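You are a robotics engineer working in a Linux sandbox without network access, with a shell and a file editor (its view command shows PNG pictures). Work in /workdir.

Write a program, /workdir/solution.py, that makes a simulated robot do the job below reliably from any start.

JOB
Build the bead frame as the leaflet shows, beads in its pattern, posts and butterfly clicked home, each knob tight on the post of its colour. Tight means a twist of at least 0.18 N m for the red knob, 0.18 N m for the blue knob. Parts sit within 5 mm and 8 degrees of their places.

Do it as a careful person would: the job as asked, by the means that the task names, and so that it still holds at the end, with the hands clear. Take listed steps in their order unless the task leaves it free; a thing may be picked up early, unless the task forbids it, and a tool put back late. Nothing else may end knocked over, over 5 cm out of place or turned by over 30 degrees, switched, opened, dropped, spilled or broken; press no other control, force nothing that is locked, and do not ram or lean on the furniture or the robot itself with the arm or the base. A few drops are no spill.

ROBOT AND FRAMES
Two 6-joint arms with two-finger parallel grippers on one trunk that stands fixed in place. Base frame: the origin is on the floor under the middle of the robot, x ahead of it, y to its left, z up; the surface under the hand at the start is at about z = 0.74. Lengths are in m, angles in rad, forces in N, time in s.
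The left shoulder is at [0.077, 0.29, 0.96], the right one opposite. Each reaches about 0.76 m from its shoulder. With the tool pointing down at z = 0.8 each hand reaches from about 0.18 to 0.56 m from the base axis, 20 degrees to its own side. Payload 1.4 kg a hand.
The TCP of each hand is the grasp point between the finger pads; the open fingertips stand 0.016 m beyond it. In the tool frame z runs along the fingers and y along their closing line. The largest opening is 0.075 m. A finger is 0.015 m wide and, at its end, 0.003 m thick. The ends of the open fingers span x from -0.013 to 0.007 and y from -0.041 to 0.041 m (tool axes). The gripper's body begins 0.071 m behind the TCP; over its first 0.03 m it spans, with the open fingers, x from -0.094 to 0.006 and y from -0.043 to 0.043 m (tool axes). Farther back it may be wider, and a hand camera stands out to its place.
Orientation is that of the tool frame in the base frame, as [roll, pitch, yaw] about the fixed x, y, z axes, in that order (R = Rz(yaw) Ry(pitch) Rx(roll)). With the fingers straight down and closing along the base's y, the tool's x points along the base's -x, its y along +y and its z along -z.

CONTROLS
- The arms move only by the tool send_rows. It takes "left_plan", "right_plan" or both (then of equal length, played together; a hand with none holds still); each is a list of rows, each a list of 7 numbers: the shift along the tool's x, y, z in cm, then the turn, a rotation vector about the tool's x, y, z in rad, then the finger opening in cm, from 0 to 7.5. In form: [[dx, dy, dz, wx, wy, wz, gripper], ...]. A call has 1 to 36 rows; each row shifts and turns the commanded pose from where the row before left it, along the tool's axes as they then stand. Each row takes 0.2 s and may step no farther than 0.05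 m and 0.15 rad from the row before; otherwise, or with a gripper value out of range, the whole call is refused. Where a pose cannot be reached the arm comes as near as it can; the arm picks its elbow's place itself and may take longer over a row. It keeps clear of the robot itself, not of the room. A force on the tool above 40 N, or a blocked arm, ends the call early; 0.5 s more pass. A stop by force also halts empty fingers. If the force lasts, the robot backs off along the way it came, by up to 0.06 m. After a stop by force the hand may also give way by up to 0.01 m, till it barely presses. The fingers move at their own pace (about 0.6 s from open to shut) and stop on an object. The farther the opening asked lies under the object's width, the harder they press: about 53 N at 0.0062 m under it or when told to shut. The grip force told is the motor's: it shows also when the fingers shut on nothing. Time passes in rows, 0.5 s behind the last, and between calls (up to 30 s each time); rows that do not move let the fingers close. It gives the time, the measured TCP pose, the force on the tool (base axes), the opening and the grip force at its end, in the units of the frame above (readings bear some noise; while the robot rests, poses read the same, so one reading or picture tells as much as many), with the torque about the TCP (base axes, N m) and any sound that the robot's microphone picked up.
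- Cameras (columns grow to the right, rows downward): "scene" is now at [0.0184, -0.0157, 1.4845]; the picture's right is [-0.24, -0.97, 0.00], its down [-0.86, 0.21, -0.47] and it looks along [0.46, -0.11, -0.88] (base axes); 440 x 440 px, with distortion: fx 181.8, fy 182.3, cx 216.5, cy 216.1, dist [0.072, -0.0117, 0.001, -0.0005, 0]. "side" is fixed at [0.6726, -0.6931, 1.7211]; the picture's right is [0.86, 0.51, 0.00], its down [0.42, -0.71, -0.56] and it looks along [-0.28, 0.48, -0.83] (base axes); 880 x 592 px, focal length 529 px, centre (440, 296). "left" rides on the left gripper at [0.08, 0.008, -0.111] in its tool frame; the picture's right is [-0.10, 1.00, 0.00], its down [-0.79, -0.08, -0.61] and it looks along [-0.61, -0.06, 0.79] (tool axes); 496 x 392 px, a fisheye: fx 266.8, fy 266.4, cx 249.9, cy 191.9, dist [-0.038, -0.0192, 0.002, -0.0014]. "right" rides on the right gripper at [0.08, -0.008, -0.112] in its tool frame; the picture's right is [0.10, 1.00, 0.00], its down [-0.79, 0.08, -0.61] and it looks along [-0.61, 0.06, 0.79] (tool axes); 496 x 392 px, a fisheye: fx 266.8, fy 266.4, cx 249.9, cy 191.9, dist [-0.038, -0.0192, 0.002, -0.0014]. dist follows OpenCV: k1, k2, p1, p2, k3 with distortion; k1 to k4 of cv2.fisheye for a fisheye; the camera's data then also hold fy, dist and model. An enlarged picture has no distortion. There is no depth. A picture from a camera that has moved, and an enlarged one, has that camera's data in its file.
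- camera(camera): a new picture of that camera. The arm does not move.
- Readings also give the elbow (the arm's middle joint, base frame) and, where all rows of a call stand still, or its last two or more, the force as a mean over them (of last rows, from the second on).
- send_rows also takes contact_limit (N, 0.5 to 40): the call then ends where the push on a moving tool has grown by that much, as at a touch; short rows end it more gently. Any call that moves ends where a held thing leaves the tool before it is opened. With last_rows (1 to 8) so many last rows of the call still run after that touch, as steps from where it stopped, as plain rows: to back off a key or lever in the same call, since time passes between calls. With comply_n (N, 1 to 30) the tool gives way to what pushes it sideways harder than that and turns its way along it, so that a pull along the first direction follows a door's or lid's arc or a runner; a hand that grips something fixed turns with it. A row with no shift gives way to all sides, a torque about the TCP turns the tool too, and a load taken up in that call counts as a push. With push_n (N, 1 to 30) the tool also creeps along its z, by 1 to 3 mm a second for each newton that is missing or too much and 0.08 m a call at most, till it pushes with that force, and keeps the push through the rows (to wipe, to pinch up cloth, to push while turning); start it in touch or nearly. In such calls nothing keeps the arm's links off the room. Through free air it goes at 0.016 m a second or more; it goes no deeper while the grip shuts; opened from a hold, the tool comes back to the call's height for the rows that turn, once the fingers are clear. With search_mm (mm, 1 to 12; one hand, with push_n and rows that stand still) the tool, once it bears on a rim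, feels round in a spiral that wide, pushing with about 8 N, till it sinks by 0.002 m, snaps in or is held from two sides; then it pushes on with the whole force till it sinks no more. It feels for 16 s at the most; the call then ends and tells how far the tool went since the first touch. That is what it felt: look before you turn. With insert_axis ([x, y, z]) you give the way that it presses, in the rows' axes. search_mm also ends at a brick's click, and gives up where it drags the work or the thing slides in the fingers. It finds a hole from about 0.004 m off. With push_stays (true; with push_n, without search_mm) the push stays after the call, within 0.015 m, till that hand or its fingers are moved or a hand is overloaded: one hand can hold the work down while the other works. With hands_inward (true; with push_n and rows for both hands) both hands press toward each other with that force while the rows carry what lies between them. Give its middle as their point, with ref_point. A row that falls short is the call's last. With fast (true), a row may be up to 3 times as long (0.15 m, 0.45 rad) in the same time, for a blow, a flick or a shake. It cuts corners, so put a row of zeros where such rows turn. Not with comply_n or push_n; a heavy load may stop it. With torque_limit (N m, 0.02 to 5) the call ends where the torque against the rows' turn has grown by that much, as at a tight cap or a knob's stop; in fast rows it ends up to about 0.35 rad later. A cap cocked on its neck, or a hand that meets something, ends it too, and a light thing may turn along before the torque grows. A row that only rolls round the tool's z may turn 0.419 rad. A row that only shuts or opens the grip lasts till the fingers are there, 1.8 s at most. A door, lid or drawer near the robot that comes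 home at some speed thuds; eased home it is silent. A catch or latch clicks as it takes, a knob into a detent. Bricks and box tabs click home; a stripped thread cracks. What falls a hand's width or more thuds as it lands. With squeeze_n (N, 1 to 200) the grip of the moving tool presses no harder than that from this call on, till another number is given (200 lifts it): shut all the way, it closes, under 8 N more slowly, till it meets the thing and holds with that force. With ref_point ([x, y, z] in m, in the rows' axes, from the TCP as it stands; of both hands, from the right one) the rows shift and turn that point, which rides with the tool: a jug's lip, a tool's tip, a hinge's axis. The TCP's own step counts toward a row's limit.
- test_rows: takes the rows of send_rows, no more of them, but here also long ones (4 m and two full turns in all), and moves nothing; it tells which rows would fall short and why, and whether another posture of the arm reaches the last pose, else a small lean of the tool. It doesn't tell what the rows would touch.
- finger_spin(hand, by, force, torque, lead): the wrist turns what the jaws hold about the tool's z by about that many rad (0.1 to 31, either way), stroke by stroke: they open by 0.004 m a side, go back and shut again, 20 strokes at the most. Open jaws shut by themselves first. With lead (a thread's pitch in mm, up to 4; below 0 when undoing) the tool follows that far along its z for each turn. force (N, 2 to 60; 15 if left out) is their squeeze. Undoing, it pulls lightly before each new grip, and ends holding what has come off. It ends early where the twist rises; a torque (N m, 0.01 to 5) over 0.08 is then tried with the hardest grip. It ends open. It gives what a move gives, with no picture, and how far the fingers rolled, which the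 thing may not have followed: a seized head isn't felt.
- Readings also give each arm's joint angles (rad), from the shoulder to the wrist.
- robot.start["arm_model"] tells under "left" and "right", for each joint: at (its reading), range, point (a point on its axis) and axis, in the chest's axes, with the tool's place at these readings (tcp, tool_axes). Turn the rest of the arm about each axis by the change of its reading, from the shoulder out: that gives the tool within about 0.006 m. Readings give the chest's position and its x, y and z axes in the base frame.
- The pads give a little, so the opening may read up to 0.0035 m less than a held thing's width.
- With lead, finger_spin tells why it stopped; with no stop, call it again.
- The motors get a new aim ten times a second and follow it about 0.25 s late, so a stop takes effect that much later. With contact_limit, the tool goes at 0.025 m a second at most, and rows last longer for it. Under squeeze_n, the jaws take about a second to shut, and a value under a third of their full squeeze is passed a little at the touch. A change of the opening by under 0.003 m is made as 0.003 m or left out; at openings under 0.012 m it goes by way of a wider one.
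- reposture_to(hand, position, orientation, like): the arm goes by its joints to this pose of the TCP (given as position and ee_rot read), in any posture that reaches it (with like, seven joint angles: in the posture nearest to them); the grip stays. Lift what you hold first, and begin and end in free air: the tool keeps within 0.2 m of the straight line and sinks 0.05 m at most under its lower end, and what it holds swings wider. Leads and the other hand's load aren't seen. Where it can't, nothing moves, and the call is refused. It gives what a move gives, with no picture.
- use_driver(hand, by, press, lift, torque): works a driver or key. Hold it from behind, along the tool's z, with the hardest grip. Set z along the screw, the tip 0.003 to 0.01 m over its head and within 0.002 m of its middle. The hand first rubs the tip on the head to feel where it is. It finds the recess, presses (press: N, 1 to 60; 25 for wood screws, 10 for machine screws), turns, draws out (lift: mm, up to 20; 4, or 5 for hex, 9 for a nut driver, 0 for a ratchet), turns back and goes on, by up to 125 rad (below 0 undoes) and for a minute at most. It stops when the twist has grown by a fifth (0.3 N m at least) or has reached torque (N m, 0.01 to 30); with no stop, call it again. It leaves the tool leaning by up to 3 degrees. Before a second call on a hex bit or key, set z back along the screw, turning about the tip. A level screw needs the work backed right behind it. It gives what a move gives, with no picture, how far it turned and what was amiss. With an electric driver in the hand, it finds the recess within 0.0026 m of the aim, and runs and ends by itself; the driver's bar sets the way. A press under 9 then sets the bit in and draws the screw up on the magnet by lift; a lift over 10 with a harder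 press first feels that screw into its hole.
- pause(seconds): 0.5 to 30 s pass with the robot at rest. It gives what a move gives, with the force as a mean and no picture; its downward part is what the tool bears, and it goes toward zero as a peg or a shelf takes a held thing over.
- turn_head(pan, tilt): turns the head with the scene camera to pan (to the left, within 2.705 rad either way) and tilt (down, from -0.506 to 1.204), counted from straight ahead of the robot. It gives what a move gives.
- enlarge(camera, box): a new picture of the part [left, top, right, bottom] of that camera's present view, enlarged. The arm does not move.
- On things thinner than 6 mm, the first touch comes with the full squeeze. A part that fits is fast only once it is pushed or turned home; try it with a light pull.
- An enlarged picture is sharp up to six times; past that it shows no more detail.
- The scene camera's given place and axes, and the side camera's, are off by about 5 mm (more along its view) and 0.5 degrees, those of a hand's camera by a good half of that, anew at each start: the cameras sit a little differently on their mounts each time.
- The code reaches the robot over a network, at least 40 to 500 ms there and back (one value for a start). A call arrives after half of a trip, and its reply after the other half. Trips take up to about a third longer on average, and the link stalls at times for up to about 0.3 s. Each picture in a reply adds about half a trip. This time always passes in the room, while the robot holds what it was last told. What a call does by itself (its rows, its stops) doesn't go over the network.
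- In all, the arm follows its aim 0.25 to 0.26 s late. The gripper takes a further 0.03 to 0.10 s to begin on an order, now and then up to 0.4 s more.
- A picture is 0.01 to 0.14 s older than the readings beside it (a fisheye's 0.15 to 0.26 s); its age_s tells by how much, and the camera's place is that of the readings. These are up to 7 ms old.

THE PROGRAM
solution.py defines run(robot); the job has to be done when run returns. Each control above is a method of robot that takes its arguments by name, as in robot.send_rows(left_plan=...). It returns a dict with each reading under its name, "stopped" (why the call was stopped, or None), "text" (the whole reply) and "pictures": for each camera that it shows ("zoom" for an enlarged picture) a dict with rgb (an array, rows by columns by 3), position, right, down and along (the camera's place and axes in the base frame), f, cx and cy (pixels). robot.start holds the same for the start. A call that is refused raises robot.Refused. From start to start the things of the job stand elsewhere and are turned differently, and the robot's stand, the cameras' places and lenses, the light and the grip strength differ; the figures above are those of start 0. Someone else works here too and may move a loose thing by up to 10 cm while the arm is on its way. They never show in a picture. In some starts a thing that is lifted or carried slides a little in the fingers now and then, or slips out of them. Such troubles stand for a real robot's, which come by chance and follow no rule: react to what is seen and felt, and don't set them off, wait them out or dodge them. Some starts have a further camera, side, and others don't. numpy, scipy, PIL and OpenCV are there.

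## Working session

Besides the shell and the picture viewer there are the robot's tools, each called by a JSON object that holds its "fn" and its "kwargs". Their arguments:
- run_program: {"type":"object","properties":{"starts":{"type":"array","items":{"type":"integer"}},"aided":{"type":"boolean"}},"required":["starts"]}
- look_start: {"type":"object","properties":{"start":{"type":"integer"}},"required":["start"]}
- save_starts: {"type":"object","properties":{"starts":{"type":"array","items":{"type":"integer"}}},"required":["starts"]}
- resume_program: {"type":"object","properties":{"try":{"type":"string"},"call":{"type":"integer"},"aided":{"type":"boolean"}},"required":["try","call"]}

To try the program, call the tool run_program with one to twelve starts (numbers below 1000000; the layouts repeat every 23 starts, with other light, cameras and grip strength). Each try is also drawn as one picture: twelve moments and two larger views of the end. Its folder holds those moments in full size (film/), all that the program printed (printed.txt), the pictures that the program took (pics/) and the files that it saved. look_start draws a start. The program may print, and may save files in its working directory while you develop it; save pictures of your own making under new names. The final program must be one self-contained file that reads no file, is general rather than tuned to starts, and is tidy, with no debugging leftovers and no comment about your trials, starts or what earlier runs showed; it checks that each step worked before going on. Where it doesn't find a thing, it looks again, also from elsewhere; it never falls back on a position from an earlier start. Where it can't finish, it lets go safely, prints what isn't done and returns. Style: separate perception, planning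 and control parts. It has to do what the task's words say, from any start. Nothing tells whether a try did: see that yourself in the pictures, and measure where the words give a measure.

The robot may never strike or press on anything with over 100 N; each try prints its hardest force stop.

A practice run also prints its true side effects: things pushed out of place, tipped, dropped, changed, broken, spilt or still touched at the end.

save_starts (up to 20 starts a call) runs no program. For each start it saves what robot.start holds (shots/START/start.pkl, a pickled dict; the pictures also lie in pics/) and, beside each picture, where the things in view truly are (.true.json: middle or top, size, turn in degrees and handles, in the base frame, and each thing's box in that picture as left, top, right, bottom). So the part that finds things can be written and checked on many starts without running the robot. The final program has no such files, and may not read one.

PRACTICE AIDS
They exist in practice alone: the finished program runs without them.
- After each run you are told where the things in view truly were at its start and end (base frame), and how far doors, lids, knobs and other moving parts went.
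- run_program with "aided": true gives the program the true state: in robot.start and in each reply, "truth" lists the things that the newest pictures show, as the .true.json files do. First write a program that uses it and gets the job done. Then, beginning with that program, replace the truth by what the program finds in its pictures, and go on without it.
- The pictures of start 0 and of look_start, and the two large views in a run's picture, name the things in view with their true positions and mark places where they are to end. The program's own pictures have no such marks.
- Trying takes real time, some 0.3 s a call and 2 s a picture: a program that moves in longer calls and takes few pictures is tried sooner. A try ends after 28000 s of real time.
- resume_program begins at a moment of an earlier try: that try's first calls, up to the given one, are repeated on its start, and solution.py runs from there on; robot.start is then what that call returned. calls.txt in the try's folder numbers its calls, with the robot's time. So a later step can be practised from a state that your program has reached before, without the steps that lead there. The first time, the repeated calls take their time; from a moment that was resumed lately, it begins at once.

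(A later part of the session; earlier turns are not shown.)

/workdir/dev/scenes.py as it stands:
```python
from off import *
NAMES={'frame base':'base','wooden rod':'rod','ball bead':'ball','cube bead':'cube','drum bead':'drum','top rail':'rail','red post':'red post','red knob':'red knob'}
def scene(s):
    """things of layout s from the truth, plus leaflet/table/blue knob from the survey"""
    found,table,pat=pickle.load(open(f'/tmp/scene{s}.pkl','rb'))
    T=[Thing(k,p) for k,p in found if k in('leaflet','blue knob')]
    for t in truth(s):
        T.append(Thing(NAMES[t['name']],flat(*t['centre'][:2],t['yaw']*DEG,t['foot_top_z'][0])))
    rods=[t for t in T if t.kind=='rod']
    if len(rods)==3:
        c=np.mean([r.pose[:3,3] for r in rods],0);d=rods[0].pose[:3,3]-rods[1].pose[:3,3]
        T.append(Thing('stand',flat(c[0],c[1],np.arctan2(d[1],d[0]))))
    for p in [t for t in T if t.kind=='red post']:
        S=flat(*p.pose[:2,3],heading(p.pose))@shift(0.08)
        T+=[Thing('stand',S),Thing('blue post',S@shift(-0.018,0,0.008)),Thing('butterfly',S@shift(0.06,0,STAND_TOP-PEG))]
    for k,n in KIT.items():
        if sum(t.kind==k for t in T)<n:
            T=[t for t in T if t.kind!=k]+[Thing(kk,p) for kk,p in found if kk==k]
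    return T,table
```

```bash
cd /workdir && cat src/i_job.py
```

```text
# ======================================================================================
# The job.
# ======================================================================================

TWIST = 0.36                             # what a knob is tightened to: twice the twist asked for, as its reading is rough
BESIDE = 0.012                           # a part that has strayed so far on its way down has missed its place


class Aim:
    """A held part on its way down to its seat. The offset is what touches have taught."""

    def __init__(self, arm, base, step, seat):
        self.arm, self.base, self.step, self.seat, self.offset = arm, base, step, seat, np.zeros(3)

    def tool(self, height):
        """The tool's pose that holds the part so far above its seat."""
        return frame(self.offset + Z * height) @ self.base.pose @ self.seat @ inverse(self.arm.load.pose)

    @property
    def miss(self):
        """From the seat to the part, at the end that goes in."""
        thing = self.arm.load.thing
        foot = thing.shape.centre * (1 - np.sign(self.seat[2, 2]))
        return apply(thing.pose, foot) - apply(self.base.pose @ self.seat, foot) - self.offset

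    @property
    def wide(self):
        """The level miss, at the worse end of a long part."""
        turn_miss = difference(self.arm.pose, self.tool(0))[5]
        return np.linalg.norm(self.miss[:2]) + abs(turn_miss) * self.arm.load.thing.shape.corners[:, 0].max()

    @property
    def height(self):
        return self.miss[2]

    def learn(self, excess):
        """The part has touched while it seemed so much too high. Pictures leave most doubt along the line of sight."""
        sight = unit((self.arm.pose @ self.arm.model.mount)[:3, 3] - apply(self.base.pose @ self.seat, Z * 0))
        self.offset = np.clip(self.offset + sight * excess / max(sight[2], 0.4), -0.008, 0.008)


class Job(Workshop):
    def __init__(self, robot):
        super().__init__(robot)
        self.steps, self.done, self.site, self.errands = [], 0, None, 6

    @property
    def mishaps(self):
        """Besides troubles and refusals: what a calculation raises when a picture gives it nothing to work on."""
        return Trouble, self.robot.Refused, ValueError, IndexError, np.linalg.LinAlgError, cv2.error

    def persist(self, action, *arguments, tries=6):
        """Does the action, recovering and beginning it again when it runs into trouble."""
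        for attempt in range(tries):
            try:
                if attempt and self.base:
                    self.recover()
                return action(*arguments)
            except self.mishaps as trouble:
                log(traceback.format_exc() * (not isinstance(trouble, Trouble)))
                print(f"Trouble: {trouble}.")
        raise Trouble("the same step has failed again and again")

    def do(self):
        self.persist(self.survey, tries=3)
        self.steps = building_steps(self.pattern)
        self.persist(self.calibrate, 6)
        self.margin = 0.02
        self.persist(self.look_again)
        self.persist(self.set_up_base)
        self.persist(self.calibrate, 3)
        for step in self.steps:
            self.persist(self.build, step)
            self.done += 1

    # ---- getting things ready ----

    def holder(self):
        return next((arm for arm in self.arms.values() if arm.load), None)

    def shift_thing(self, plan):
        if plan is None:
            raise Trouble("a thing that has to be moved is out of reach")
        self.put_down(self.take(plan), plan.end)

    def bring_nearer(self, loose, goal):
        """Moves one of the loose things to a place from which it is easier to bring to the goal."""
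        for thing in loose:
            if plan := stopover(self.models, thing, self.others(thing), self.table, goal):
                return self.shift_thing(plan)
        if not any(self.draw_nearer(thing) for thing in loose if not in_stand(thing)):
            raise Trouble(f"no {loose[0].kind} is within reach")

    def far_things(self):
        """The parts that only a rod or a post in the hand can rake nearer."""
        return [thing for thing in self.things if thing.seat is None and not in_stand(thing) and self.errands
                and beyond_fingers(self.nearest_arm(thing.centre).model, thing, self.others(thing))]

    def run_errands(self, arm):
        """Rakes such parts nearer, as long as the hand has a tall part for it."""
        while far := [thing for thing in self.far_things() if self.nearest_arm(thing.centre) is arm]:
            self.errands -= 1
            self.check_load(arm)
            if not self.draw_nearer(far[0]):
                self.errands += 1
                return

    def empty_hand(self):
        """Puts what is held on a free place of the table."""
        arm = self.holder()
        if arm:
            load = arm.load
            self.check_load(arm)
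            pose = resting_place(self.models, arm.hand, load, self.others(load.thing), self.table)
            if pose is None:
                raise Trouble(f"there is no place to put the {load.thing.kind}")
            self.put_down(arm, pose)

    def clear_up_doubts(self):
        """From afar a small part looks much the same on any side, so a hand's camera has the last word."""
        for thing in [thing for thing in self.things if not thing.sure and thing.seat is None and thing.shape.radius < 0.05]:
            if not self.make_sure(thing):
                self.things.remove(thing)

    def set_up_base(self):
        """Clears a place where both hands can work from above, and puts the base there."""
        self.empty_hand()
        for _ in range(4):
            self.clear_up_doubts()
            sites = building_sites(self.models, self.base, self.things, self.table)
            if not sites:
                break
            self.site, in_way = sites[0]
            if not in_way:
                return self.shift_thing(Planner(self.models, self.base, self.others(self.base)).transfer(Goal([self.site], 0.02)))
            for thing in in_way:
                goal = next(step for step in self.steps if step.kind == thing.kind).goal(self.site)
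                self.shift_thing(stopover(self.models, thing, self.others(thing), self.table, goal, [Thing("base", self.site)]))
            self.look_again()
        raise Trouble("there is no room to build in")

    def fetch(self, step):
        """Gets a part for the step into a hand that can build it in."""
        goal, arm = step.goal(self.base.pose), self.holder()
        if arm and arm.load.thing.kind == step.kind and arm.load.failures < 3 and self.check_load(arm):
            if self.end_for(arm, goal) is not None:
                return arm
        self.empty_hand()
        self.clear_up_doubts()
        if not self.loose(step.kind):
            self.look_again()
            self.clear_up_doubts()
        if not self.loose(step.kind):
            if not (found := self.search(step.kind)):
                raise Trouble(f"no {step.kind} is to be found")
            self.things.append(found)
        for _ in range(4):
            loose = sorted(self.loose(step.kind), key=lambda thing: reaches(self.models, thing.centre).min())
            plans = [plan for stick in loose if stick.shape.tall for thing in self.far_things() if (plan := errand(
                self.models, self.nearest_arm(thing.centre).hand, stick, thing, self.others(stick, thing), goal))]
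            plans = plans or [plan for thing in loose if (plan := Planner(self.models, thing, self.others(thing)).transfer(goal))]
            if plans:
                return self.take(min(plans, key=lambda plan: plan.cost))
            self.bring_nearer(loose, goal)
        raise Trouble(f"no {step.kind} can be brought to its place")

    # ---- aiming ----

    def end_for(self, arm, goal):
        load = arm.load
        return Planner(self.models, load.thing, self.others(load.thing)).best_end(arm.hand, inverse(load.pose), load.width, goal)

    def hover(self, arm, step):
        """Brings the load to above its place, and measures it and the frame."""
        for _ in range(2):
            end = self.end_for(arm, step.goal(self.base.pose))
            if end is None:
                raise Trouble(f"the {step.kind} sits too far askew in the hand")
            aim = Aim(arm, self.base, step, inverse(self.base.pose) @ end)
            self.travel(arm, arm.model.solve(self.showing(aim)))
            if self.size_up(aim) < 0.012:
                break
        return aim

    def showing(self, aim):
        arm, tool = aim.arm, aim.tool(aim.step.depth + HOVER + 0.016)
        if aim.step.kind == "rail":
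            return tool
        return showing_pose(self.room(arm), tool, arm.load, self.others(arm.load.thing), self.base.pose[:3, 1],
                            self.cameras.pose("scene"))

    def size_up(self, aim):
        """Measures the load and the frame, and tells how far the load has moved in the fingers."""
        load, before = aim.arm.load, aim.arm.load.pose
        self.check_load(aim.arm)
        sighted = self.sight(aim)
        if (load.thing.kind in STAND_DEPTH or not sighted) and (also := self.head_views(load.thing)):
            self.check_load(aim.arm, also=also)
        elif not sighted:
            raise Trouble("the frame is not where it was seen")
        return stray(load.thing.shape, load.pose, before)

    def sight(self, aim, just_seen=False):
        """Measures the frame under the load. The rail hides it from the hand's camera, so the head's looks at both."""
        if aim.step.kind == "rail":
            return self.check_frame("scene", just_seen) and self.watch_load(aim.arm)
        return self.check_frame(aim.arm.hand, just_seen)

    def align(self, aim):
        """Sinks to just above the first touch, looking and correcting on the way."""
        arm, rise = aim.arm, aim.step.depth + HOVER
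        arm.creep(aim.tool(rise + 0.010), aim.tool(rise + 0.006))
        for extra in (0.002, 0.0, -0.001, -0.002):
            self.sight(aim, True)
            log('  miss', mm(np.r_[aim.miss, difference(arm.pose, aim.tool(0))[3:]]))
            if extra <= 0 and aim.wide < (0.0015 if aim.step.slide else 0.0008):
                break
            arm.creep(aim.tool(rise + extra))

    def aim_at_rod(self, aim):
        """A rod leans a little in its hole; this aims a bead at its top."""
        rod = min((thing for thing in self.things if thing.kind == "rod"),
                  key=lambda thing: np.linalg.norm(thing.centre - (self.base.pose @ aim.seat)[:3, 3]))
        foot, top = sorted(apply(rod.pose, np.outer((0, ROD_LENGTH), Z)), key=lambda point: point[2])
        pose = self.examine(aim.arm.hand, rod, spread(rod.pose, [0.0003] * 3, (0.015, 0.015, 0.001), pivot=foot + Z * ROD_DEPTH / 2))
        if pose is not None:
            aim.offset = np.clip(apply(pose @ inverse(rod.pose), top) - top, -0.004, 0.004) * (1, 1, 0)

    # ---- building in ----

    def bear_down(self, aim, height, force=5):
        """Sinks with a light push till the part goes no farther or is at this height."""
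        for _ in range(5):
            before = aim.height
            aim.arm.press(force, rows=int(np.clip((before - height) / 0.002, 4, 16)))
            log('  bear', mm(np.r_[aim.miss, 0, 0, 0]))
            if before - aim.height < 0.001 or aim.wide > BESIDE or aim.height < height + 0.002 and aim.step.slide:
                break

    def draw_out(self, aim):
        aim.arm.relax()
        aim.arm.glide(raised(aim.arm.pose, max(0.004, aim.step.depth + HOVER + 0.008 - aim.height)), step=0.008)

    def try_again(self, aim):
        """Lifts the load off and measures it anew; what touches have taught holds only if it has not moved."""
        self.draw_out(aim)
        aim.arm.glide(self.showing(aim))
        if self.size_up(aim) > 0.002:
            aim.offset = np.zeros(3)

    def plug_in(self, aim):
        """Sets a part into its hole, or over its stud, as far as a light push takes it."""
        arm, step = aim.arm, aim.step
        inside = step.short + min(0.005, (step.depth - step.short) / 2)
        for attempt in range(4):
            self.align(aim)
            self.bear_down(aim, step.short - 0.002)
            touch = aim.height
            if touch > max(step.depth - 0.006, inside - 0.0008) and (attempt > 1 or not arm.load.thing.shape.tall):
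                arm.press(8, 4)
                self.bear_down(aim, step.short - 0.002)
            if step.short + 0.003 < aim.height < step.depth - 0.006:
                self.bear_down(aim, step.short, 9)
            if aim.height < (step.depth - 0.009 if "post" in step.kind else inside) and aim.wide < BESIDE:
                return
            aim.learn(touch - step.depth + 0.0005)
            log('LEARNED', aim.offset * 1000)
            self.try_again(aim)
        raise Trouble(f"the {step.kind} does not go in")

    def thread_on(self, aim):
        """Puts a bead over its rod, and takes it down as far as the hand has room."""
        arm, step, load = aim.arm, aim.step, aim.arm.load
        for _ in range(4):
            self.aim_at_rod(aim)
            self.align(aim)
            self.bear_down(aim, step.depth - 0.016)
            if aim.height > step.depth - 0.010:
                arm.press(6, 6)
                self.bear_down(aim, step.depth - 0.016)
            if aim.height < step.depth - 0.010 and aim.wide < BESIDE:
                break
            self.try_again(aim)
        else:
            raise Trouble(f"the {step.kind} does not go over the rod")
        planner = Planner(self.models, load.thing, self.others(load.thing))
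        height = planner.descent(arm.hand, inverse(load.pose), load.width, self.base.pose @ aim.seat, step.goal(self.base.pose))[1]
        aim.offset = np.zeros(3)
        arm.glide(aim.tool(min(height, step.depth - 0.02) + 0.002), step=0.005, contact_limit=14)
        log('  release', mm(np.r_[aim.miss, 0, 0, 0]), height)

    def click_home(self, arm):
        """Pushes harder and harder till the part is heard to snap in; false if it is not, or if it gives way sideways."""
        start, snaps = arm.pose, arm.snaps
        for force in (9, 13, 17, 21, 25, 30):
            if arm.snaps > snaps or np.linalg.norm(difference(arm.pose, start)[:2]) > 0.008:
                break
            arm.brace(force - 3)
            arm.press(force)
            log('  click', force, mm(difference(arm.pose, start)))
        arm.brace(0)
        arm.press(1)
        return arm.snaps > snaps

    def set_in(self, step):
        """Fetches a part and puts it in its place; a knob is left on the start of its thread, still in the fingers."""
        arm = self.fetch(step)
        if arm.load.thing.shape.tall:
            self.run_errands(arm)
        aim, snaps = self.hover(arm, step), arm.snaps
        try:
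            (self.thread_on if step.slide else self.plug_in)(aim)
        except Trouble:
            arm.load.failures += 1
            if arm.width > arm.load.width - 0.008:
                self.draw_out(aim)
            raise
        down, step.part, arm.load = aim.height < 0.006, arm.load.thing, None
        step.part.seat = raised(aim.seat, step.short * step.kind.endswith("knob"))
        self.set_base(self.base.pose)
        if step.clicks:
            step.clicked = arm.snaps > snaps or down and self.click_home(arm)
            if not step.clicked:
                arm.relax()
        if not step.kind.endswith("knob"):
            self.let_go(arm)
        return arm

    def press_home(self, step):
        """Takes hold afresh of a part that stands in its hole, and pushes it in."""
        part = step.part
        plan = Planner(self.models, part, self.others(part)).transfer(Goal([part.pose], 0.0, slant=step.slant))
        if plan is None:
            raise Trouble(f"there is no way to get hold of the {part.kind}")
        arm = self.grip(plan)
        step.clicked = self.click_home(arm)
        self.let_go(arm)
        if not step.clicked:
            part.failed_grasps.append(plan.grasp)
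            raise Trouble(f"the {part.kind} has not clicked home")
        return arm

    def grip_knob(self, arm, knob):
        """Shuts the fingers on a knob on its stud, with the wrist wound back for a stroke."""
        arm.fingers(0.050)
        if not arm.at(knob):
            tools = about_knob(knob, np.arange(0, 360, 10) * DEG)
            tool = tools[np.argmax(arm.model.slack(arm.model.solve(tools)))]
            self.travel(arm, arm.model.solve(raised(tool, 0.03)))
            self.follow_knob(arm, knob)
            arm.creep(*between(arm.pose, stroke(arm.model, knob, arm.pose, 1)[0], 3))
        arm.glide(*stroke(arm.model, knob, arm.pose, 1)[::2], swing=0.14)
        self.follow_knob(arm, knob)
        arm.creep(stroke(arm.model, knob, arm.pose, 1)[0])
        arm.fingers(0)

    def follow_knob(self, arm, knob):
        """Measures how far down the knob has come, and where it has taken the frame."""
        pose = self.examine(arm.hand, knob, spread(knob.pose, [0.003] * 3, (0.006, 0.006, 0.3), pivot=knob.centre))
        if pose is None:
            raise Trouble(f"the {knob.kind} is not to be seen on its stud")
        knob.seat = flat(*knob.seat[:2, 3], heading(inverse(self.base.pose) @ pose), pose[2, 3] - self.base.pose[2, 3])
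        self.set_base(shift(*(pose - knob.pose)[:2, 3]) @ self.base.pose)

    def tighten(self, arm, tools, drag):
        """Turns through a stroke in small steps; true as soon as the twist has got high enough."""
        twists = [0.0]
        for tool in tools[1:]:
            twists.append(arm.glide(tool, swing=0.14)[arm.hand + "_moment"][2] - drag)
            if np.mean(twists[-2:]) > TWIST:
                break
        log('  twists', np.round(twists, 2))
        return np.mean(twists[-2:]) > TWIST

    def screw_tight(self, arm, step):
        """Turns the knob down in long strokes, and from near its seat on in small steps till it is tight."""
        knob, drags, resists = step.part, [0.08], False
        for number in range(24):
            if number or not arm.at(knob):
                self.grip_knob(arm, knob)
            height, tools = knob.seat[2, 3] - step.seat[2, 3], stroke(arm.model, knob, arm.pose, -1)[::2]
            log('  stroke', round(height * 1000, 2), resists, drags[-1])
            if height > 0.0035 and not resists:
                push = {"push_n": 3} if height > step.short - 0.002 else {}
                reply = arm.glide(*tools, swing=0.14, torque_limit=0.4, **push)
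                drags.append(reply[arm.hand + "_moment"][2])
                resists = bool(reply["stopped"]) or drags[-1] > 0.28
            elif self.tighten(arm, tools, np.clip(np.median(drags), 0.04, 0.15)):
                arm.fingers(0.050)
                self.back_away(arm, 0.03)
                knob.seat = frame(step.seat[:3, 3], knob.seat[:3, :3])
                return
            else:
                resists = False
        raise Trouble(f"the {knob.kind} does not get tight")

    def reclaim(self, step):
        """After a mishap with a part that was let go in its place: it counts as loose again if it turns up elsewhere."""
        step.setbacks += 1
        strays = find_kind(self.view_from_above(), step.kind, 1, self.things, self.table, fallen=True)
        found = next((thing for thing in strays if self.make_sure(thing)), None) or step.setbacks == 2 and self.search(step.kind)
        if found:
            self.things = self.others(step.part) + [found]
            step.part, step.clicked, step.setbacks = None, False, 0

    def build(self, step):
        """Does one step of the leaflet, or what is left of it after a mishap."""
        if step.part:
            self.reclaim(step)
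        elif step is self.steps[0] and stray(self.base.shape, self.base.pose, self.site) > 0.03:
            self.set_up_base()
        arm = self.nearest_arm(step.part.centre) if step.part else self.set_in(step)
        if step.kind.endswith("knob"):
            self.screw_tight(arm, step)
        if step.clicks and not step.clicked:
            arm = self.press_home(step)
        self.inspect(arm, step)

    def inspect(self, arm, step):
        """Looks whether the part, now let go, sits in its place."""
        part = step.part
        for _ in self.viewpoints(arm, part, 3):
            if self.check_frame(arm.hand) and self.find_again(arm, part):
                off = part.centre - apply(self.base.pose @ step.seat, part.shape.centre)
                log('RESULT', part.kind, mm(np.r_[off, 0, 0, 0]))
                self.set_base(self.base.pose)
                sight = unit(part.centre - self.cameras.pose(arm.hand)[:3, 3])
                if np.linalg.norm(off - 0.5 * sight * (off @ sight)) < 0.005:
                    return
        raise Trouble(f"the {part.kind} is not in its place")

    def wind_up(self):
        """Leaves the hands empty and clear, and says what is left to do."""
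        for action in [self.empty_hand] + [functools.partial(self.park, arm) for arm in self.arms.values()]:
            try:
                action()
            except self.mishaps as trouble:
                print(f"Trouble: {trouble}.")
        left = [step.kind for step in self.steps[self.done:]] if self.steps else ["everything"]
        print("Not built in: " + ", ".join(left) + "." if left else "The bead frame is built.")


def run(robot):
    job = Job(robot)
    try:
        job.do()
    except Trouble as trouble:
        print(f"Giving up: {trouble}.")
    job.wind_up()
```

```bash
cd /workdir && grep -n "^def \|^class \|    def " src/f_planning.py && sed -n '/^def finger_strokes/,$p' src/f_planning.py
```

```text
15:def strain(model, tools):
21:def raised(poses, height):
25:class Room:
28:    def __init__(self, model, things, opening, load=None, margin=ROOMY):
37:    def clearance(self, joints):
54:    def clearance_at(self, tools, slack=0.03):
59:    def way_out(self, tool, least=0.03, roomy=ROOMY):
75:    def exits(self, start, goal):
85:    def path(self, start, goal):
92:        def spare(joints):
99:        def blockage(a, b):
106:        def toll(place):
141:def grasps_of(kind):
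159:def slant_cost(tools, most=70 * DEG):
164:class Goal:
170:    def __init__(self, poses, rise, slide=0.0, slant=70 * DEG):
174:class Transfer:
177:    def __init__(self, cost, hand, thing, grasp, width, end):
181:class Load:
184:    def __init__(self, thing, pose, width):
188:def opening_for(width, spare=SPARE):
192:def in_stand(thing):
196:def lift_height(thing):
201:def tightness(clearance):
205:class Planner:
208:    def __init__(self, models, thing, others):
219:    def taking_cost(self, hand, index):
232:    def descent(self, hand, grasp, width, end, goal):
250:    def end_costs(self, hand, grasps, goal):
258:    def transfer(self, goal, hands=SIDES, effort=250):
281:    def best_end(self, hand, grasp, width, goal):
295:class Step:
302:    def __init__(self, kind, x, z, depth, short=0.0, slide=0.0, slant=70 * DEG):
307:    def goal(self, base):
311:def building_steps(pattern):
327:def about_knob(knob, yaws):
332:def stroke(model, knob, tool, way):
341:def reaches(models, points):
346:class Floor:
349:    def __init__(self, things, table):
354:    def cells(points):
357:    def distance_map(self, thing):
365:    def footprints(shape, poses):
369:    def distances_to(self, shape, poses):
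375:    def room(self, shape, poses):
381:def building_sites(models, base, things, table):
405:def stopover(models, thing, others, table, goal, keep_clear=()):
439:def resting_place(models, hand, load, others, table):
460:def finger_strokes(thing, length, azimuth, hooks):
478:def stick_strokes(thing, length, azimuth, load):
492:def rake(model, thing, others, load=None, hooks=(0.009, 0.006, 0.003, 0.0, -0.002, -0.004)):
509:def beyond_fingers(model, thing, others):
515:def errand(models, hand, stick, thing, others, goal):
527:def lookouts(room, points, things, count, farthest=0.45):
552:def showing_pose(room, tool, load, things, across_base, head):
def finger_strokes(thing, length, azimuth, hooks):
    """Costs and tool poses with which shut fingers draw the thing nearer by its far rim.

    Rolled on its side, the hand can lie flatter and so reach farther than it can for a grasp.
    The hook is how far the fingertips get below the rim; short of the rim, they press on the top.
    """
    corners, outward = apply(thing.pose, thing.shape.corners) - thing.centre, flat(0, 0, azimuth)[:3, 0]
    steps = np.linspace(0, length + 0.005, 7)
    for hook, slant, roll in itertools.product(hooks, np.arange(44, 70, 3) * DEG, np.array([90, -90, 105, -105, 75, -75]) * DEG):
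        slope = 83 * DEG - slant
        rim = corners[np.argmax(corners @ (outward * np.sin(slope) + Z * np.cos(slope)))]
        start = thing.centre + outward * (rim @ outward + hook / np.tan(slope)) + Z * (rim[2] + 0.003 - max(hook, 0.005))
        tools = np.tile(np.eye(4), (len(steps), 1, 1))
        tools[:, :3, :3] = spins(2, azimuth) @ spins(1, 1.5 * steps - slant) @ DOWN @ spins(2, roll)
        tools[:, :3, 3] = start - np.outer(steps, outward)
        yield slant ** 2 - 200 * hook + 3 * abs(np.cos(roll)), tools @ shift(z=-FINGERTIP)


def stick_strokes(thing, length, azimuth, load):
    """Costs and tool poses with which the foot of a tall load, leaning outward, draws the thing nearer."""
    far = (apply(inverse(flat(*thing.centre[:2], azimuth)) @ thing.pose, thing.shape.corners)).max(0)
    axis = load.pose[:3, 2] * np.sign(load.pose[2, 2])
    for tilt in np.arange(0, 41, 5) * DEG:
        tool = frame(axes=spins(1, -np.arctan2(axis[0], axis[2]) - tilt) @ DOWN)
        points = apply(tool @ load.pose, np.vstack([load.thing.shape.skin, load.thing.shape.corners]))
        points, tool = points + Z * (lift := 0.006 - points[:, 2].min()), raised(tool, lift)
        foot = points[points[:, 2] < far[2] + 0.004]
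        tool = shift(far[0] + 0.008 - foot[:, 0].min(), -(foot[:, 1].min() + foot[:, 1].max()) / 2) @ tool
        yield 3 * abs(tilt - 0.3), np.array([flat(*thing.centre[:2], azimuth) @ shift(-step) @ tool
                                             for step in np.linspace(0, length + 0.008, 7)])


def rake(model, thing, others, load=None, hooks=(0.009, 0.006, 0.003, 0.0, -0.002, -0.004)):
    """The tool's poses as a hand, empty or with a tall load, comes down and draws a far thing nearer, and the thing's way."""
    floor, options, above = Floor(others, None), [], 0.055 if load else 0.03
    room = Room(model, others, load.width, (load.thing, load.pose)) if load else Room(model, others, 0.0)
    for length, swerve in itertools.product((0.08, 0.06, 0.04), np.array([0, 12, -12, 24, -24]) * DEG):
        azimuth = np.arctan2(*(thing.centre - shoulder(model.hand))[1::-1]) + swerve
        way = -length * flat(0, 0, azimuth)[:3, 0]
        if floor.distances_to(thing.shape, np.array([frame(way * share) @ thing.pose for share in (0.5, 0.75, 1)])).min() > 0.010:
            strokes = stick_strokes(thing, length, azimuth, load) if load else finger_strokes(thing, length, azimuth, hooks)
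            options += [(cost - 25 * length + abs(swerve), tools, way) for cost, tools in strokes]
    for _, tools, way in sorted(options, key=lambda option: option[0]):
        if model.slack(model.solve(tools)).min() > (0.2 if load else 0.06) and all(
                room.clearance_at(some).min() > 0.005 for some in (tools[::6], tools[1:6], raised(tools[::6], above))):
            return np.array([raised(tools[0], above * share) for share in (1, 0.7, 0.4, 0.2)] + [*tools, raised(tools[-1], above)]), way
    return None


def beyond_fingers(model, thing, others):
    """Whether a small thing lies so far off that even fingertips cannot hook it, once the rods and posts are gone."""
    low = [other for other in others if not other.shape.tall or other.kind == "leaflet"]
    return thing.shape.radius < 0.05 and model.reach(thing.centre) > 0.67 and not rake(model, thing, low, hooks=(0.005,))


def errand(models, hand, stick, thing, others, goal):
    """A transfer of a tall part to its goal by a grasp that lets it rake the far thing nearer on the way; or None."""
    for slant in np.array([20, 30, 40, 50]) * DEG:
        planner = Planner(models, stick, others + [thing])
        tools = stick.pose @ planner.grasps
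        planner.costs[(tools[:, 2, 0] > -np.sin(slant - 0.02)) | (tools[:, 2, 3] < TABLE + 0.11)] = np.inf
        plan = planner.transfer(goal, [hand])
        if plan and rake(models[hand], thing, others, Load(stick, inverse(plan.grasp), plan.width)):
            return plan
    return None


def lookouts(room, points, things, count, farthest=0.45):
    """Varied postures in the open from which the hand's camera sees most of the points."""
    target = points.mean(0)
    joints = RANDOM.uniform((-1.2, -0.2, 0.8, 0.2, 1.2, -1.5), (1.2, 1.3, 2.2, 1.4, 1.95, 1.5), (6000, 6))
    tools = room.model.tool(joints)
    cameras = tools @ room.model.mount
    rays = target - cameras[:, :3, 3]
    distances = np.linalg.norm(rays, axis=1)
    good = ((unit(rays) * cameras[:, :3, 2]).sum(1) > np.cos(32 * DEG)) & (unit(rays)[:, 2] < -0.5) & (distances > 0.16)
    good &= (tools[:, 2, 2] < -0.6) & (tools[:, 0, 3] > 0.2)
    good = np.flatnonzero(good & (distances < max(farthest, np.min(distances[good], initial=9) + 0.1)))[:250]
    good = good[room.clearance(joints[good]) > room.margin + 0.005] if len(good) else good
    hand, shares = gripper_solids(WIDEST), []
    for i in good:
        seen = unit(apply(inverse(cameras[i]), points))[:, 2] > np.cos(42 * DEG)
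        shares.append((seen & ~hidden(cameras[i, :3, 3], points, [(tools[i], s) for s in hand] + bodies_of(things))).mean())
    chosen, shares = [], np.array(shares)
    while len(chosen) < count and shares.max(initial=0) > 0.3:
        apart = np.min([np.linalg.norm((joints[good] - other) * (1, 1, 1, 1, 1, 0.5), axis=1) for other in chosen], 0) if chosen else 0
        best = np.argmax((2 * np.minimum(shares, 0.8) - 2 * distances[good] + np.minimum(apart, 1.0)) - 9 * (shares <= 0.3))
        chosen.append(joints[good[best]])
        shares[best] = 0
    return chosen


def showing_pose(room, tool, load, things, across_base, head):
    """A pose near the tool's in which the cameras see the load against a background of another colour."""
    options, model = [], room.model
    for offset in (0, 0.04, -0.04, 0.065, -0.065):
        pose = frame(offset * across_base) @ tool
        if room.clearance_at(between(tool, pose, 6)).min() > 0.008:
            views = [blank_view(pose @ model.mount, [(pose, solid) for solid in gripper_solids(load.width)])]
            views += [blank_view(head, arm_bodies(model, model.solve(pose), load.width))] * int(load.thing.shape.tall)
            bodies, merit = Thing(load.thing.kind, pose @ load.pose).bodies(), 0
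            foot = min(apply(place, solid.corners)[:, 2].min() for place, solid in bodies) + TENON * ("post" in load.thing.kind)
            for view in views:
                heights = outline(view, bodies, bodies_of(things) + view.blinds)[0][:, 2]
                merit += np.sqrt(len(heights) + 5 * (heights < foot + 0.02).sum())
            options.append((merit * (1 - abs(offset)), offset))
    return frame(max(options, default=(0, 0))[1] * across_base) @ tool
```

```bash
cd /workdir && cat dev/lg.sh; ls runs/041_start153/*.pkl | tr '\n' ' '; grep -n "PRINT\|rake\|made sure\|press_home\|reclaim\|LEARNED\|Trace\|Error\|CHECKP" runs/041_start153/log.txt | cut -c1-170 | tail -50
```

```text
#!/bin/bash
# lg.sh RUN [from [to]]: condensed log
awk -F'[][ ]' -v a=${2:-0} -v b=${3:-99999} '$2>=a && $2<=b' runs/$1/log.txt | grep -v "${X:-  fit\|refine\|  miss\|  bear\|CHECKPOINT\|empty_hand\| take \|hover\|release\|  click\|stroke\|twists}" | cut -c1-${W:-210}
runs/041_start153/ck0282.pkl runs/041_start153/ck0329.pkl runs/041_start153/ck0406.pkl runs/041_start153/ck0457.pkl runs/041_start153/ck0497.pkl runs/041_start153/ck0532.pkl runs/041_start153/ck0571.pkl runs/041_start153/ck0605.pkl runs/041_start153/ck0639.pkl runs/041_start153/ck0675.pkl runs/041_start153/ck0711.pkl runs/041_start153/ck0744.pkl runs/041_start153/ck0780.pkl runs/041_start153/ck0866.pkl runs/041_start153/fits.pkl 81:[282 432s] CHECKPOINT ready
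110:[329 493s] CHECKPOINT built 1
135:[372 540s] LEARNED [ 2.631   1.261  -5.2182]
154:[406 566s] CHECKPOINT built 2
188:[457 619s] CHECKPOINT built 3
210:[497 669s] CHECKPOINT built 4
231:[532 715s] CHECKPOINT built 5
254:[571 754s] CHECKPOINT built 6
275:[605 798s] CHECKPOINT built 7
296:[639 838s] CHECKPOINT built 8
319:[675 878s] CHECKPOINT built 9
341:[711 925s] CHECKPOINT built 10
362:[744 969s] CHECKPOINT built 11
387:[780 1016s] CHECKPOINT built 12
398:[801 1043s] PRINT Trouble: the red post sticks in its stand.
421:[813 1070s]   made sure butterfly 0 0 1.11 (1.7 -2.9 0.0 | 0.0 0.0 0.0)
458:[866 1124s] CHECKPOINT built 13
473:[884 1146s] PRINT Trouble: the blue knob is not where it was seen.
501:[901 1175s] PRINT Trouble: the blue knob is not where it was seen.
529:[918 1199s] PRINT Trouble: the blue knob is not where it was seen.
557:[935 1225s] PRINT Trouble: the blue knob is not where it was seen.
585:[952 1251s] PRINT Trouble: the blue knob is not where it was seen.
613:[969 1275s] PRINT Trouble: the blue knob is not where it was seen.
614:[969 1275s] PRINT Giving up: the same step has failed again and again.
623:[984 1298s] PRINT Not built in: blue post, rail, red knob, blue knob, butterfly.
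```

```bash
cd /workdir && cat src/g_control.py && cat dev/hooks.py && cat dev/t38.py
```

```text
# ======================================================================================
# Control: the arms and the cameras.
# ======================================================================================

class Trouble(Exception):
    """A step went wrong in a way that a new look may mend."""


def read_pose(reply, hand):
    return frame(reply[hand + "_position"], Rotation.from_euler("xyz", reply[hand + "_ee_rot"]).as_matrix())


class Arm:
    """One arm. Its methods take true poses; the commands are given in terms of the readings."""

    def __init__(self, robot, hand):
        self.robot, self.hand, self.load = robot, hand, None
        self.note(robot.start)
        self.model = ArmModel(hand, inverse(self.reading) @ given_pose(robot.start["pictures"][hand]))
        self.opening, self.snaps = WIDEST, 0
        self.start_afresh()

    def start_afresh(self):
        """Takes the command to be where the arm is, without trim for friction or bracing for a push."""
        self.command, self.trim, self.bracing = self.reading, np.zeros(6), np.eye(4)

    def note(self, reply):
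        self.reading, self.width = read_pose(reply, self.hand), reply[self.hand + "_width"]
        if self.load:
            self.load.thing.pose = self.pose @ self.load.pose

    @property
    def joints(self):
        return self.model.true_joints(solve_joints(self.hand, self.reading))

    @property
    def pose(self):
        return self.model.tool(self.joints)

    @property
    def parked(self):
        return np.abs(self.joints - PARKED).max() < 0.15

    @property
    def downward(self):
        """The direction in the readings that truly leads straight down."""
        high, low = self.model.reading(self.model.solve(np.array([self.pose, raised(self.pose, -0.005)])))
        return unit(low[:3, 3] - high[:3, 3])

    def at(self, thing):
        return np.linalg.norm(self.pose[:3, 3] - thing.centre) < 0.03

    def rows_through(self, commands):
        steps = [inverse(a) @ b for a, b in zip(commands, commands[1:])]
        return {self.hand + "_plan": [[float(v) for v in (*step[:3, 3] * 100, *rotation_vector(step[:3, :3]), self.opening * 100)]
                                      for step in steps]}

    def finish(self, reply, options):
        """Takes in a reply; where the robot went its own way, later rows start from where it is."""
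        self.note(reply)
        self.snaps += "snap" in reply["text"]
        if "push_n" in options:
            self.command = frame(self.downward * (self.command[2, 3] - self.reading[2, 3])) @ self.command
            self.trim[2] = 0
        if reply["stopped"] or "search_mm" in options or gap(self.reading, self.command)[0] > 0.04:
            self.start_afresh()
        if self.load and self.opening == 0 and self.width < self.load.width - 0.008:
            raise Trouble(f"the {self.load.thing.kind} has slipped out of the {self.hand} hand")

    def send(self, commands, **options):
        for first in range(0, len(commands), 36):
            part = [self.command, *commands[first:first + 36]]
            reply = self.robot.send_rows(**self.rows_through(part), **options)
            self.command = part[-1]
            self.finish(reply, options)
            if reply["stopped"]:
                break
        return reply

    def commands_along(self, route):
        """A command for each row of a move through postures, slowing down at each of them."""
        commands = []
        for a, b in zip(route, route[1:]):
            fine = np.linspace(0, 1, 40)
            tools = forward(self.hand, a + (b - a) * fine[:, None])[0]
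            turns = np.linalg.norm(rotation_vector(np.swapaxes(tools[:-1, :3, :3], 1, 2) @ tools[1:, :3, :3]), axis=1)
            rows = np.maximum(np.linalg.norm(np.diff(tools[:, :3, 3], axis=0), axis=1) / 0.04, turns / 0.125)
            rows = np.r_[0, np.cumsum(np.maximum(rows, np.abs(b - a).max() / 39 / 0.2))] + 1e-9 * fine
            count = int(rows[-1] + 2.2)
            speeds = np.minimum(1, np.minimum(np.arange(count), np.arange(count)[::-1]) * 0.5 + 0.4)
            shares = np.interp(np.cumsum(speeds) / speeds.sum() * rows[-1], rows, fine)
            commands += list(self.model.reading(a + (b - a) * shares[:, None]))
        return commands

    def follow(self, route):
        self.start_afresh()
        reply = self.send(self.commands_along(route))
        if reply["stopped"] or gap(self.pose, self.model.tool(route[-1]))[0] > 0.04:
            raise Trouble(f"the {self.hand} arm was held up on its way")

    def glide(self, *poses, step=0.014, swing=0.08, **options):
        """Moves in straight lines through the poses."""
        commands, last = [], self.command
        for pose in poses:
            joints = self.model.solve(pose)
            if self.model.slack(joints) < -0.12:
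                raise Trouble(f"a pose is out of the {self.hand} arm's reach")
            command = nudged(self.model.reading(joints), self.trim)
            distance, angle = gap(command, last)
            commands += list(between(last, command, int(max(distance / step, angle / swing)) + 1))
            last = command
        return self.send(commands, **options)

    def creep(self, *poses):
        """Moves through poses one call at a time, making up for friction and load from what the readings show."""
        for pose in poses:
            self.glide(pose)
            limit = np.repeat((0.03, 0.08), 3)
            miss = difference(pose, self.pose)
            self.trim = np.clip(self.trim + miss * np.where(np.abs(miss) > 0.1 * limit, 0.9, 0.6), -limit, limit)

    def relax(self):
        """Takes the load off whatever the hand bears on."""
        self.trim = np.zeros(6)
        self.glide(self.pose)

    def fingers(self, opening):
        self.opening = opening
        return self.send([self.command])

    def pushing(self, force):
        """The options for a push straight down with this force."""
        return {"push_n": force, "insert_axis": [float(v) for v in self.downward @ (self.command @ self.bracing)[:3, :3]]}

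    def press(self, force, search=None, rows=5):
        """Pushes straight down, feeling round for a hole if search (mm) is given."""
        return self.send([self.command] * rows, **self.pushing(force), **({"search_mm": search} if search else {}))

    def brace(self, force):
        """Winds each soft joint up by as much as it gives under this downward push, so that the push stays straight."""
        joints = solve_joints(self.hand, self.reading)
        wound = forward(self.hand, joints - force * joint_effects(self.hand, joints)[:, 2] / STIFFNESS)[0]
        before, self.bracing = self.bracing, inverse(self.reading) @ wound
        rows = self.rows_through([before, *between(before, self.bracing, 3 + int(gap(before, self.bracing)[0] / 0.015))])
        self.finish(self.robot.send_rows(**rows), {})


class Cameras:
    def __init__(self, robot, arms):
        self.robot, self.arms = robot, arms
        self.lenses = {name: robot.start["pictures"][name] for name in GREY_PATCH}
        self.gains = {name: white_balance(name, picture) for name, picture in self.lenses.items()}
        self.calibration = Calibration({hand: arm.model for hand, arm in arms.items()})
        self.head = given_pose(self.lenses["scene"])

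    def turn_head(self, pan, tilt):
        self.robot.turn_head(pan=pan, tilt=tilt)
        self.head = given_pose(self.robot.camera(camera="scene")["pictures"]["scene"])

    def pose(self, name):
        reading = self.head if name == "scene" else solve_joints(name, self.arms[name].reading)
        return self.calibration.camera_pose(name, reading)

    def blinds(self, name):
        """The robot's own bodies that may hide things from this camera."""
        if name in self.arms:
            return [(self.arms[name].pose, solid) for solid in gripper_solids(self.arms[name].width)]
        return [body for arm in self.arms.values() if not arm.parked for body in arm_bodies(arm.model, arm.joints, arm.width)]

    def close_ups(self, name, bodies, others, most=4):
        """Sharp views that together show most of the visible outline of the bodies."""
        lens, arm, blinds = self.lenses[name], self.arms.get(name), self.blinds(name)
        points = outline(blank_view(self.pose(name), blinds), bodies, others + blinds)[0]
        pixels = lens_pixels(lens, apply(inverse(self.pose(name)), points))
        left = ((pixels > 5) & (pixels < np.array(lens["rgb"].shape[1::-1]) - 5)).all(1)
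        tiles, views = np.abs(pixels[:, None] - pixels).max(2) < (75 if arm else 40), []
        while len(views) < most and left.sum() > 8 and (tiles & left).sum(1).max() > 8:
            tile = tiles[np.argmax((tiles & left).sum(1))] & left
            views.append(self.look(name, points[tile], 0.006))
            left &= ~tile
        return views

    def look(self, name, points, pad=0.0):
        """An enlarged view of the points, with pad metres to spare around them."""
        lens, local = self.lenses[name], apply(inverse(self.pose(name)), points)
        size = np.array(lens["rgb"].shape[1::-1])
        pixels = np.clip(lens_pixels(lens, local), 0, size)
        half = np.ptp(pixels, axis=0).max() / 2 + pad * lens["f"] / np.linalg.norm(local, axis=1).mean()
        half = int(np.clip(half, size.max() / 12 + 1, size.min() / 2))
        middle = np.clip((pixels.min(0) + pixels.max(0)) / 2, half, size - half).astype(int)
        for _ in range(3):
            picture = self.robot.enlarge(camera=name, box=[int(v) for v in (*middle - half, *middle + half)])["pictures"]["zoom"]
            reading = given_pose(picture)
            if name == "scene":
                break
            arm = self.arms[name]
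            before, arm.reading = arm.reading, reading @ inverse(arm.model.given_mount)
            reading = solve_joints(name, arm.reading)
            if gap(before, arm.reading)[0] < 0.0005:
                break
        view = View(picture["rgb"] * self.gains[name], picture["f"], (picture["cx"] - 0.5, picture["cy"] - 0.5),
                    self.calibration.camera_pose(name, reading), self.blinds(name))
        view.reading = reading
        return view
# ---------------- dev hooks (not part of the final program) ----------------
import pickle, time, traceback, base64, zlib
from PIL import Image
np.set_printoptions(precision=4, suppress=True, linewidth=200)
LOGF = open('log.txt', 'w'); CALLS = [0, 0.0]; VIEWS = []
def log(*a):
    if a == ('',): return
    LOGF.write(f'[{CALLS[0]} {CALLS[1]:.0f}s] ' + ' '.join(str(x) for x in a) + '\n'); LOGF.flush()
def mm(d): return '(' + ' '.join(f'{v*1000:.1f}' for v in d[:3]) + ' | ' + ' '.join(f'{v/DEG:.1f}' for v in d[3:]) + ')'
class Spy:
    def __init__(s, r): s.__dict__['r'] = r
    def __getattr__(s, n):
        f = getattr(s.r, n)
        if n in ('start', 'Refused'): return f
        def g(**k):
            r = f(**k); CALLS[0] += 1; CALLS[1] = r.get('t', CALLS[1])
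            if 'truth' in r: watch(r['truth'])
            extra = [l for l in r['text'].split('\n') if l and not l.startswith(('left', 'right', 't:', 'chest', 'head'))]
            opts = {a: b for a, b in k.items() if not a.endswith('_plan') and a != 'insert_axis'}
            if n not in ('enlarge', 'camera', 'turn_head') and (extra or r['stopped']):
                h = k.get('hand') or ('left' if 'left_plan' in k else 'right')
                log('  call', n, h, opts, 'F', r.get(h + '_ft_force'), 'w', r.get(h + '_width'), ' / '.join(extra)[:420])
            return r
        return g
_fit = fit_outline; QUIET = [False]
def overlay(view, solids, poses):
    im = np.ascontiguousarray(np.clip(view.rgb, 0, 255).astype(np.uint8))
    for pose, col in poses:
        for s in solids:
            if view.local(apply(pose, s.corners))[:, 2].min() > 0.01:
                cv2.polylines(im, [np.round(np.clip(view.silhouette(pose, s), -3000, 3000) * 8).astype(np.int32)], True, col, 1, cv2.LINE_AA, 3)
    return im
def kind_of(solids):
    return next((k for k, s in SHAPES.items() if solids[0] is s.solids[0]), '?')
def keep(view, tag, **k):
    VIEWS.append(dict(tag=tag, rgb=np.clip(view.raw, 0, 255).astype(np.uint8), focal=view.focal, middle=view.middle, pose=view.pose, **k))
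    pickle.dump(VIEWS, open('views.pkl', 'wb'))
_vinit = View.__init__
def vinit(s, rgb, *a, **k): _vinit(s, rgb, *a, **k); s.raw = rgb
View.__init__ = vinit
def traced(cls, *names):
    for n in names:
        def wrap(f, n=n):
            def g(s, *a, **k):
                log(n, *[getattr(x, 'kind', getattr(x, 'hand', '')) for x in a]); return f(s, *a, **k)
            return g
        setattr(cls, n, wrap(getattr(cls, n)))
def checkpoint(w, tag=''):
    class P(pickle.Pickler):
        def persistent_id(s, o):
            if isinstance(o, Spy): return 'robot'
            if isinstance(o, Shape): return next(k for k, v in SHAPES.items() if v is o)
            if isinstance(o, type) and o.__name__ in globals(): return 'class ' + o.__name__
    import io
    for l in w.cameras.lenses.values(): l['rgb'] = np.zeros(l['rgb'].shape[:2] + (0,), np.uint8)
    f = io.BytesIO(); P(f, 2).dump(w); open(f'ck{CALLS[0]:04d}.pkl', 'wb').write(f.getvalue()); log('CHECKPOINT', tag)
def restore(robot, blob, call):
    import io
    class U(pickle.Unpickler):
        def persistent_load(s, k): return robot if k == 'robot' else globals()[k[6:]] if k.startswith('class ') else SHAPES[k]
    CALLS[0] = call
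    return U(io.BytesIO(zlib.decompress(base64.b64decode(blob)))).load()
def snap(w, name, points, pad, tag):
    v = w.cameras.look(name, points, pad); Image.fromarray(np.clip(v.raw, 0, 255).astype(np.uint8)).save(f's{CALLS[0]:04d}_{tag}.jpg', quality=90); return v
_locate = locate
def locate(views, solids, pose, doubt, others=(), turns=(0,)):
    f = _locate(views, solids, pose, doubt, others, turns); k = kind_of(solids)
    log('  fit', k, len(views), mm(difference(f.pose, pose)), f'sup {f.support:.2f} mer {f.merit:.2f} n {f.seen:.0f}')
    pics(f'f{CALLS[0]:04d}_{k.replace(" ", "")}.jpg', [overlay(v, solids, [(pose, (255, 0, 255)), (f.pose, (0, 255, 255))]) for v in views])
    return f
def pics(name, ims):
    h = max(i.shape[0] for i in ims); Image.fromarray(np.hstack([np.pad(i, ((0, h - i.shape[0]), (0, 0), (0, 0))) for i in ims])).save(name, quality=85)
RESUME = None
TRACEF = open('trace.txt', 'w'); _finish = Arm.finish
def finish(s, reply, options):
    r = read_pose(reply, s.hand)
    TRACEF.write(f"[{CALLS[0]}] {s.hand} at {r[:3,3].round(4)} read-cmd {mm(difference(r, s.command))} trim {mm(s.trim)} F {reply[s.hand+'_ft_force']} M {reply[s.hand+'_moment']} w {reply[s.hand+'_width']} {'PUSH' if 'push_n' in options else ''} {'STOP' if reply['stopped'] else ''}\n"); TRACEF.flush()
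    return _finish(s, reply, options)
Arm.finish = finish
_refine = Workshop.refine
def refine(s, name, solids, pose, others, doubt, start, otherwise=None, also=()):
    views = s.cameras.close_ups(name, [(start, solid) for solid in solids], others); views = views and [*views, *also]
    f = views and fit_outline(views, solids, pose, doubt, others, 8.0, start); k = kind_of(solids)
    if f:
        log('  refine', k, len(views), mm(difference(f.pose, start)), f'sup {f.support:.2f} mer {f.merit:.2f} n {f.seen:.0f} z {f.pose[2,3]:.4f}')
        pics(f'r{CALLS[0]:04d}_{k.replace(" ", "")}.jpg', [overlay(v, solids, [(f.pose, (0, 255, 255))]) for v in views])
    return f.pose if f and f.support > 0.55 else otherwise
Workshop.refine = refine
def side_snap(w, points, tag, pad=0.0):
    if not hasattr(side_snap, 'p'): side_snap.p = w.robot.camera(camera='side')['pictures']['side']
    p = side_snap.p; v = View(p['rgb'], p['f'], (p['cx'], p['cy']), given_pose(p)); px = v.pixels(points)
    c = (px.min(0)+px.max(0))/2; h = max(np.ptp(px, axis=0).max()/2, 40)
    z = w.robot.enlarge(camera='side', box=[int(x) for x in (*c-h, *c+h)])['pictures']['zoom']
    Image.fromarray(z['rgb']).save(f's{CALLS[0]:04d}_{tag}.jpg', quality=92)
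TRUTH = {}
def watch(things):
    for name in {t['name'] for t in things}:
        for t in (t for t in things if t['name'] == name):
            c = np.array(t['centre']); known = TRUTH.setdefault(name, [])
            if not any(np.linalg.norm(c - k) < 0.004 for k in known):
                known.append(c)
                if CALLS[0] > 30: log('    truth', name, t['centre'], 'yaw', t.get('yaw'), 'tilt', t.get('tilt'))
_measure = Workshop.measure; LOOKS = []; _look = Cameras.look
def look(s, *a, **k):
    v = _look(s, *a, **k); v.call = CALLS[0]; LOOKS[:] = [v]; return v
Cameras.look = look
DUMP = open('fits.pkl', 'wb')
def plain(bodies): return [(p, (s.corners.astype(np.float32), s.colour)) for p, s in bodies]
_locate2 = locate
def locate(views, solids, pose, doubt, others=(), turns=(0,)):
    f = _locate2(views, solids, pose, doubt, others, turns)
    if hasattr(views[0], 'call'):
        corners = apply(pose, np.vstack([s.bounds for s in solids]))
        near = [b for b in others if any(v.near([b], corners, 60) for v in views)]
        pickle.dump(dict(kind=kind_of(solids), views=[(v.call, v.focal, v.middle, v.pose, plain(v.blinds)) for v in views], solids=None if kind_of(solids) != 'base' or len(solids) == 3 else plain([(0, s) for s in solids]),
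                         pose=pose, doubt=doubt, others=plain(near), turns=turns, fit=f.pose, merit=f.merit, support=f.support), DUMP); DUMP.flush()
    return f
_print = print
def print(*a): log('PRINT', *a); (_print(*a) if not str(a[0]).startswith('Trouble') else None)
_cal = Workshop.calibrate
def calibrate(s, count):
    _cal(s, count); log('  calibrated', len(s.cameras.calibration.sightings), *[(h, (m.errors[:6] / DEG).round(1).tolist(), (m.shift * 1000).round().tolist()) for h, m in s.models.items()])
    if count == 3: checkpoint(s, 'ready')
Workshop.calibrate = calibrate
_build = Job.build
def build(s, step):
    log('BUILD', s.done, step.kind); _build(s, step); s.done += 1; checkpoint(s, 'built %d' % s.done); s.done -= 1
Job.build = build
traced(Workshop, 'take', 'draw_nearer', 'put_down', 'recover', 'look_again', 'calibrate')
traced(Job, 'hover', 'set_up_base', 'empty_hand', 'press_home', 'reclaim')
traced(Workshop, 'make_sure', 'search')
_la = Workshop.look_again
def look_again(s):
    old = list(s.things); _la(s)
    log('  gone', [(t.kind, t.centre.round(3).tolist()) for t in old if t not in s.things], 'new', [(t.kind, t.centre.round(3).tolist(), round(lean(t.pose) / DEG), round(t.merit, 2)) for t in s.things if t not in old],
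        'missing', [k for k, n in KIT.items() if sum(t.kind == k for t in s.things) < n], 'base', s.base.pose[:2, 3], round(heading(s.base.pose) / DEG, 1))
    top = LAST_TOP[0]; im = np.ascontiguousarray(np.clip(top.rgb, 0, 255).astype(np.uint8))
    for b in bodies_of(s.things): cv2.polylines(im, [np.round(np.clip(top.silhouette(*b), -3000, 3000) * 8).astype(np.int32)], True, (0, 255, 255), 1, cv2.LINE_AA, 3)
    Image.fromarray(im).save(f't{CALLS[0]:04d}_top.jpg', quality=88)
Workshop.look_again = look_again
LAST_TOP = [None]; _top_view = top_view
def top_view(*a, **k): LAST_TOP[0] = _top_view(*a, **k); return LAST_TOP[0]
_take = Workshop.take
def take(s, plan):
    t = plan.thing.pose @ plan.grasp
    log('  plan', plan.hand, plan.thing.kind, plan.thing.centre.round(3), 'slant', round(np.arccos(-t[2, 2]) / DEG), 'cost', round(plan.cost, 1), 'to', plan.end[:3, 3].round(3)); return _take(s, plan)
Workshop.take = take
_run = run
def run(robot):
    t0 = time.time()
    try:
        if RESUME:
            job = restore(Spy(robot), *RESUME)
            job.__dict__.setdefault('site', job.base.pose)
            if 'patch' in globals(): patch(job)
            try:
                for step in job.steps[job.done:]:
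                    job.persist(job.build, step); job.done += 1
            except Trouble as trouble: print('Giving up', trouble)
            job.wind_up()
        else: _run(Spy(robot))
    except Exception:
        log(traceback.format_exc()); _print(traceback.format_exc()[-400:])
    log('real', round(time.time() - t0), 'cpu', round(time.process_time()))
from scenes import *
import sol
ERR=pickle.load(open('/tmp/errs.pkl','rb'));START=pickle.load(open('/workdir/shots/0/start.pkl','rb'))
class R: start=START
for L in [int(a) for a in sys.argv[1:]] or (1,4,9,11,12,15,17):
    w=Job(R);w.things,w.table=scene(L);s=[k for k in ERR if k%23==L]
    if s:
        for h,m in w.models.items(): m.set_errors(ERR[s[-1]][h])
    w.base=w.loose('base')[0];w.base.pose=building_sites(w.models,w.base,w.things,w.table)[0][0]
    steps=building_steps([['ball']*3]*3)
    for t in w.things:
        m=w.nearest_arm(t.centre).model
        if t.shape.radius<.05 and m.reach(t.centre)>.67:
            t0=time.time();low=[o for o in w.others(t) if not o.shape.tall or o.kind=='leaflet']
            hook=next((h for h in (.009,.005,.003,0) if rake(m,t,low,hooks=(h,))),None)
            o=[]
            for kind,gone in (('rod',0),('rod',2),('red post',3),('blue post',4)):
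                tall=[x for k in ('rod','red post','blue post') for x in w.loose(k)];stick=tall[gone];others=[x for x in w.others(t,stick) if x not in tall[:gone]]
                p=errand(w.models,m.hand,stick,t,others,next(s for s in steps if s.kind==kind).goal(w.base.pose))
                if p:
                    T,way=rake(m,t,others,Load(stick,inverse(p.grasp),p.width));sp=T[0]@inverse(p.grasp)
                    o.append(f"{kind}{gone}: grasp {np.arccos(-(stick.pose@p.grasp)[2,2])/DEG:.0f} slant {np.arccos(-T[0,2,2])/DEG:.0f} lean {lean(sp)/DEG:.0f} way {np.linalg.norm(way):.2f}")
            print(L,s[-1:],t.kind,round(float(m.reach(t.centre)),3),'hook',hook,o,f'{time.time()-t0:.0f}s',flush=True)
```

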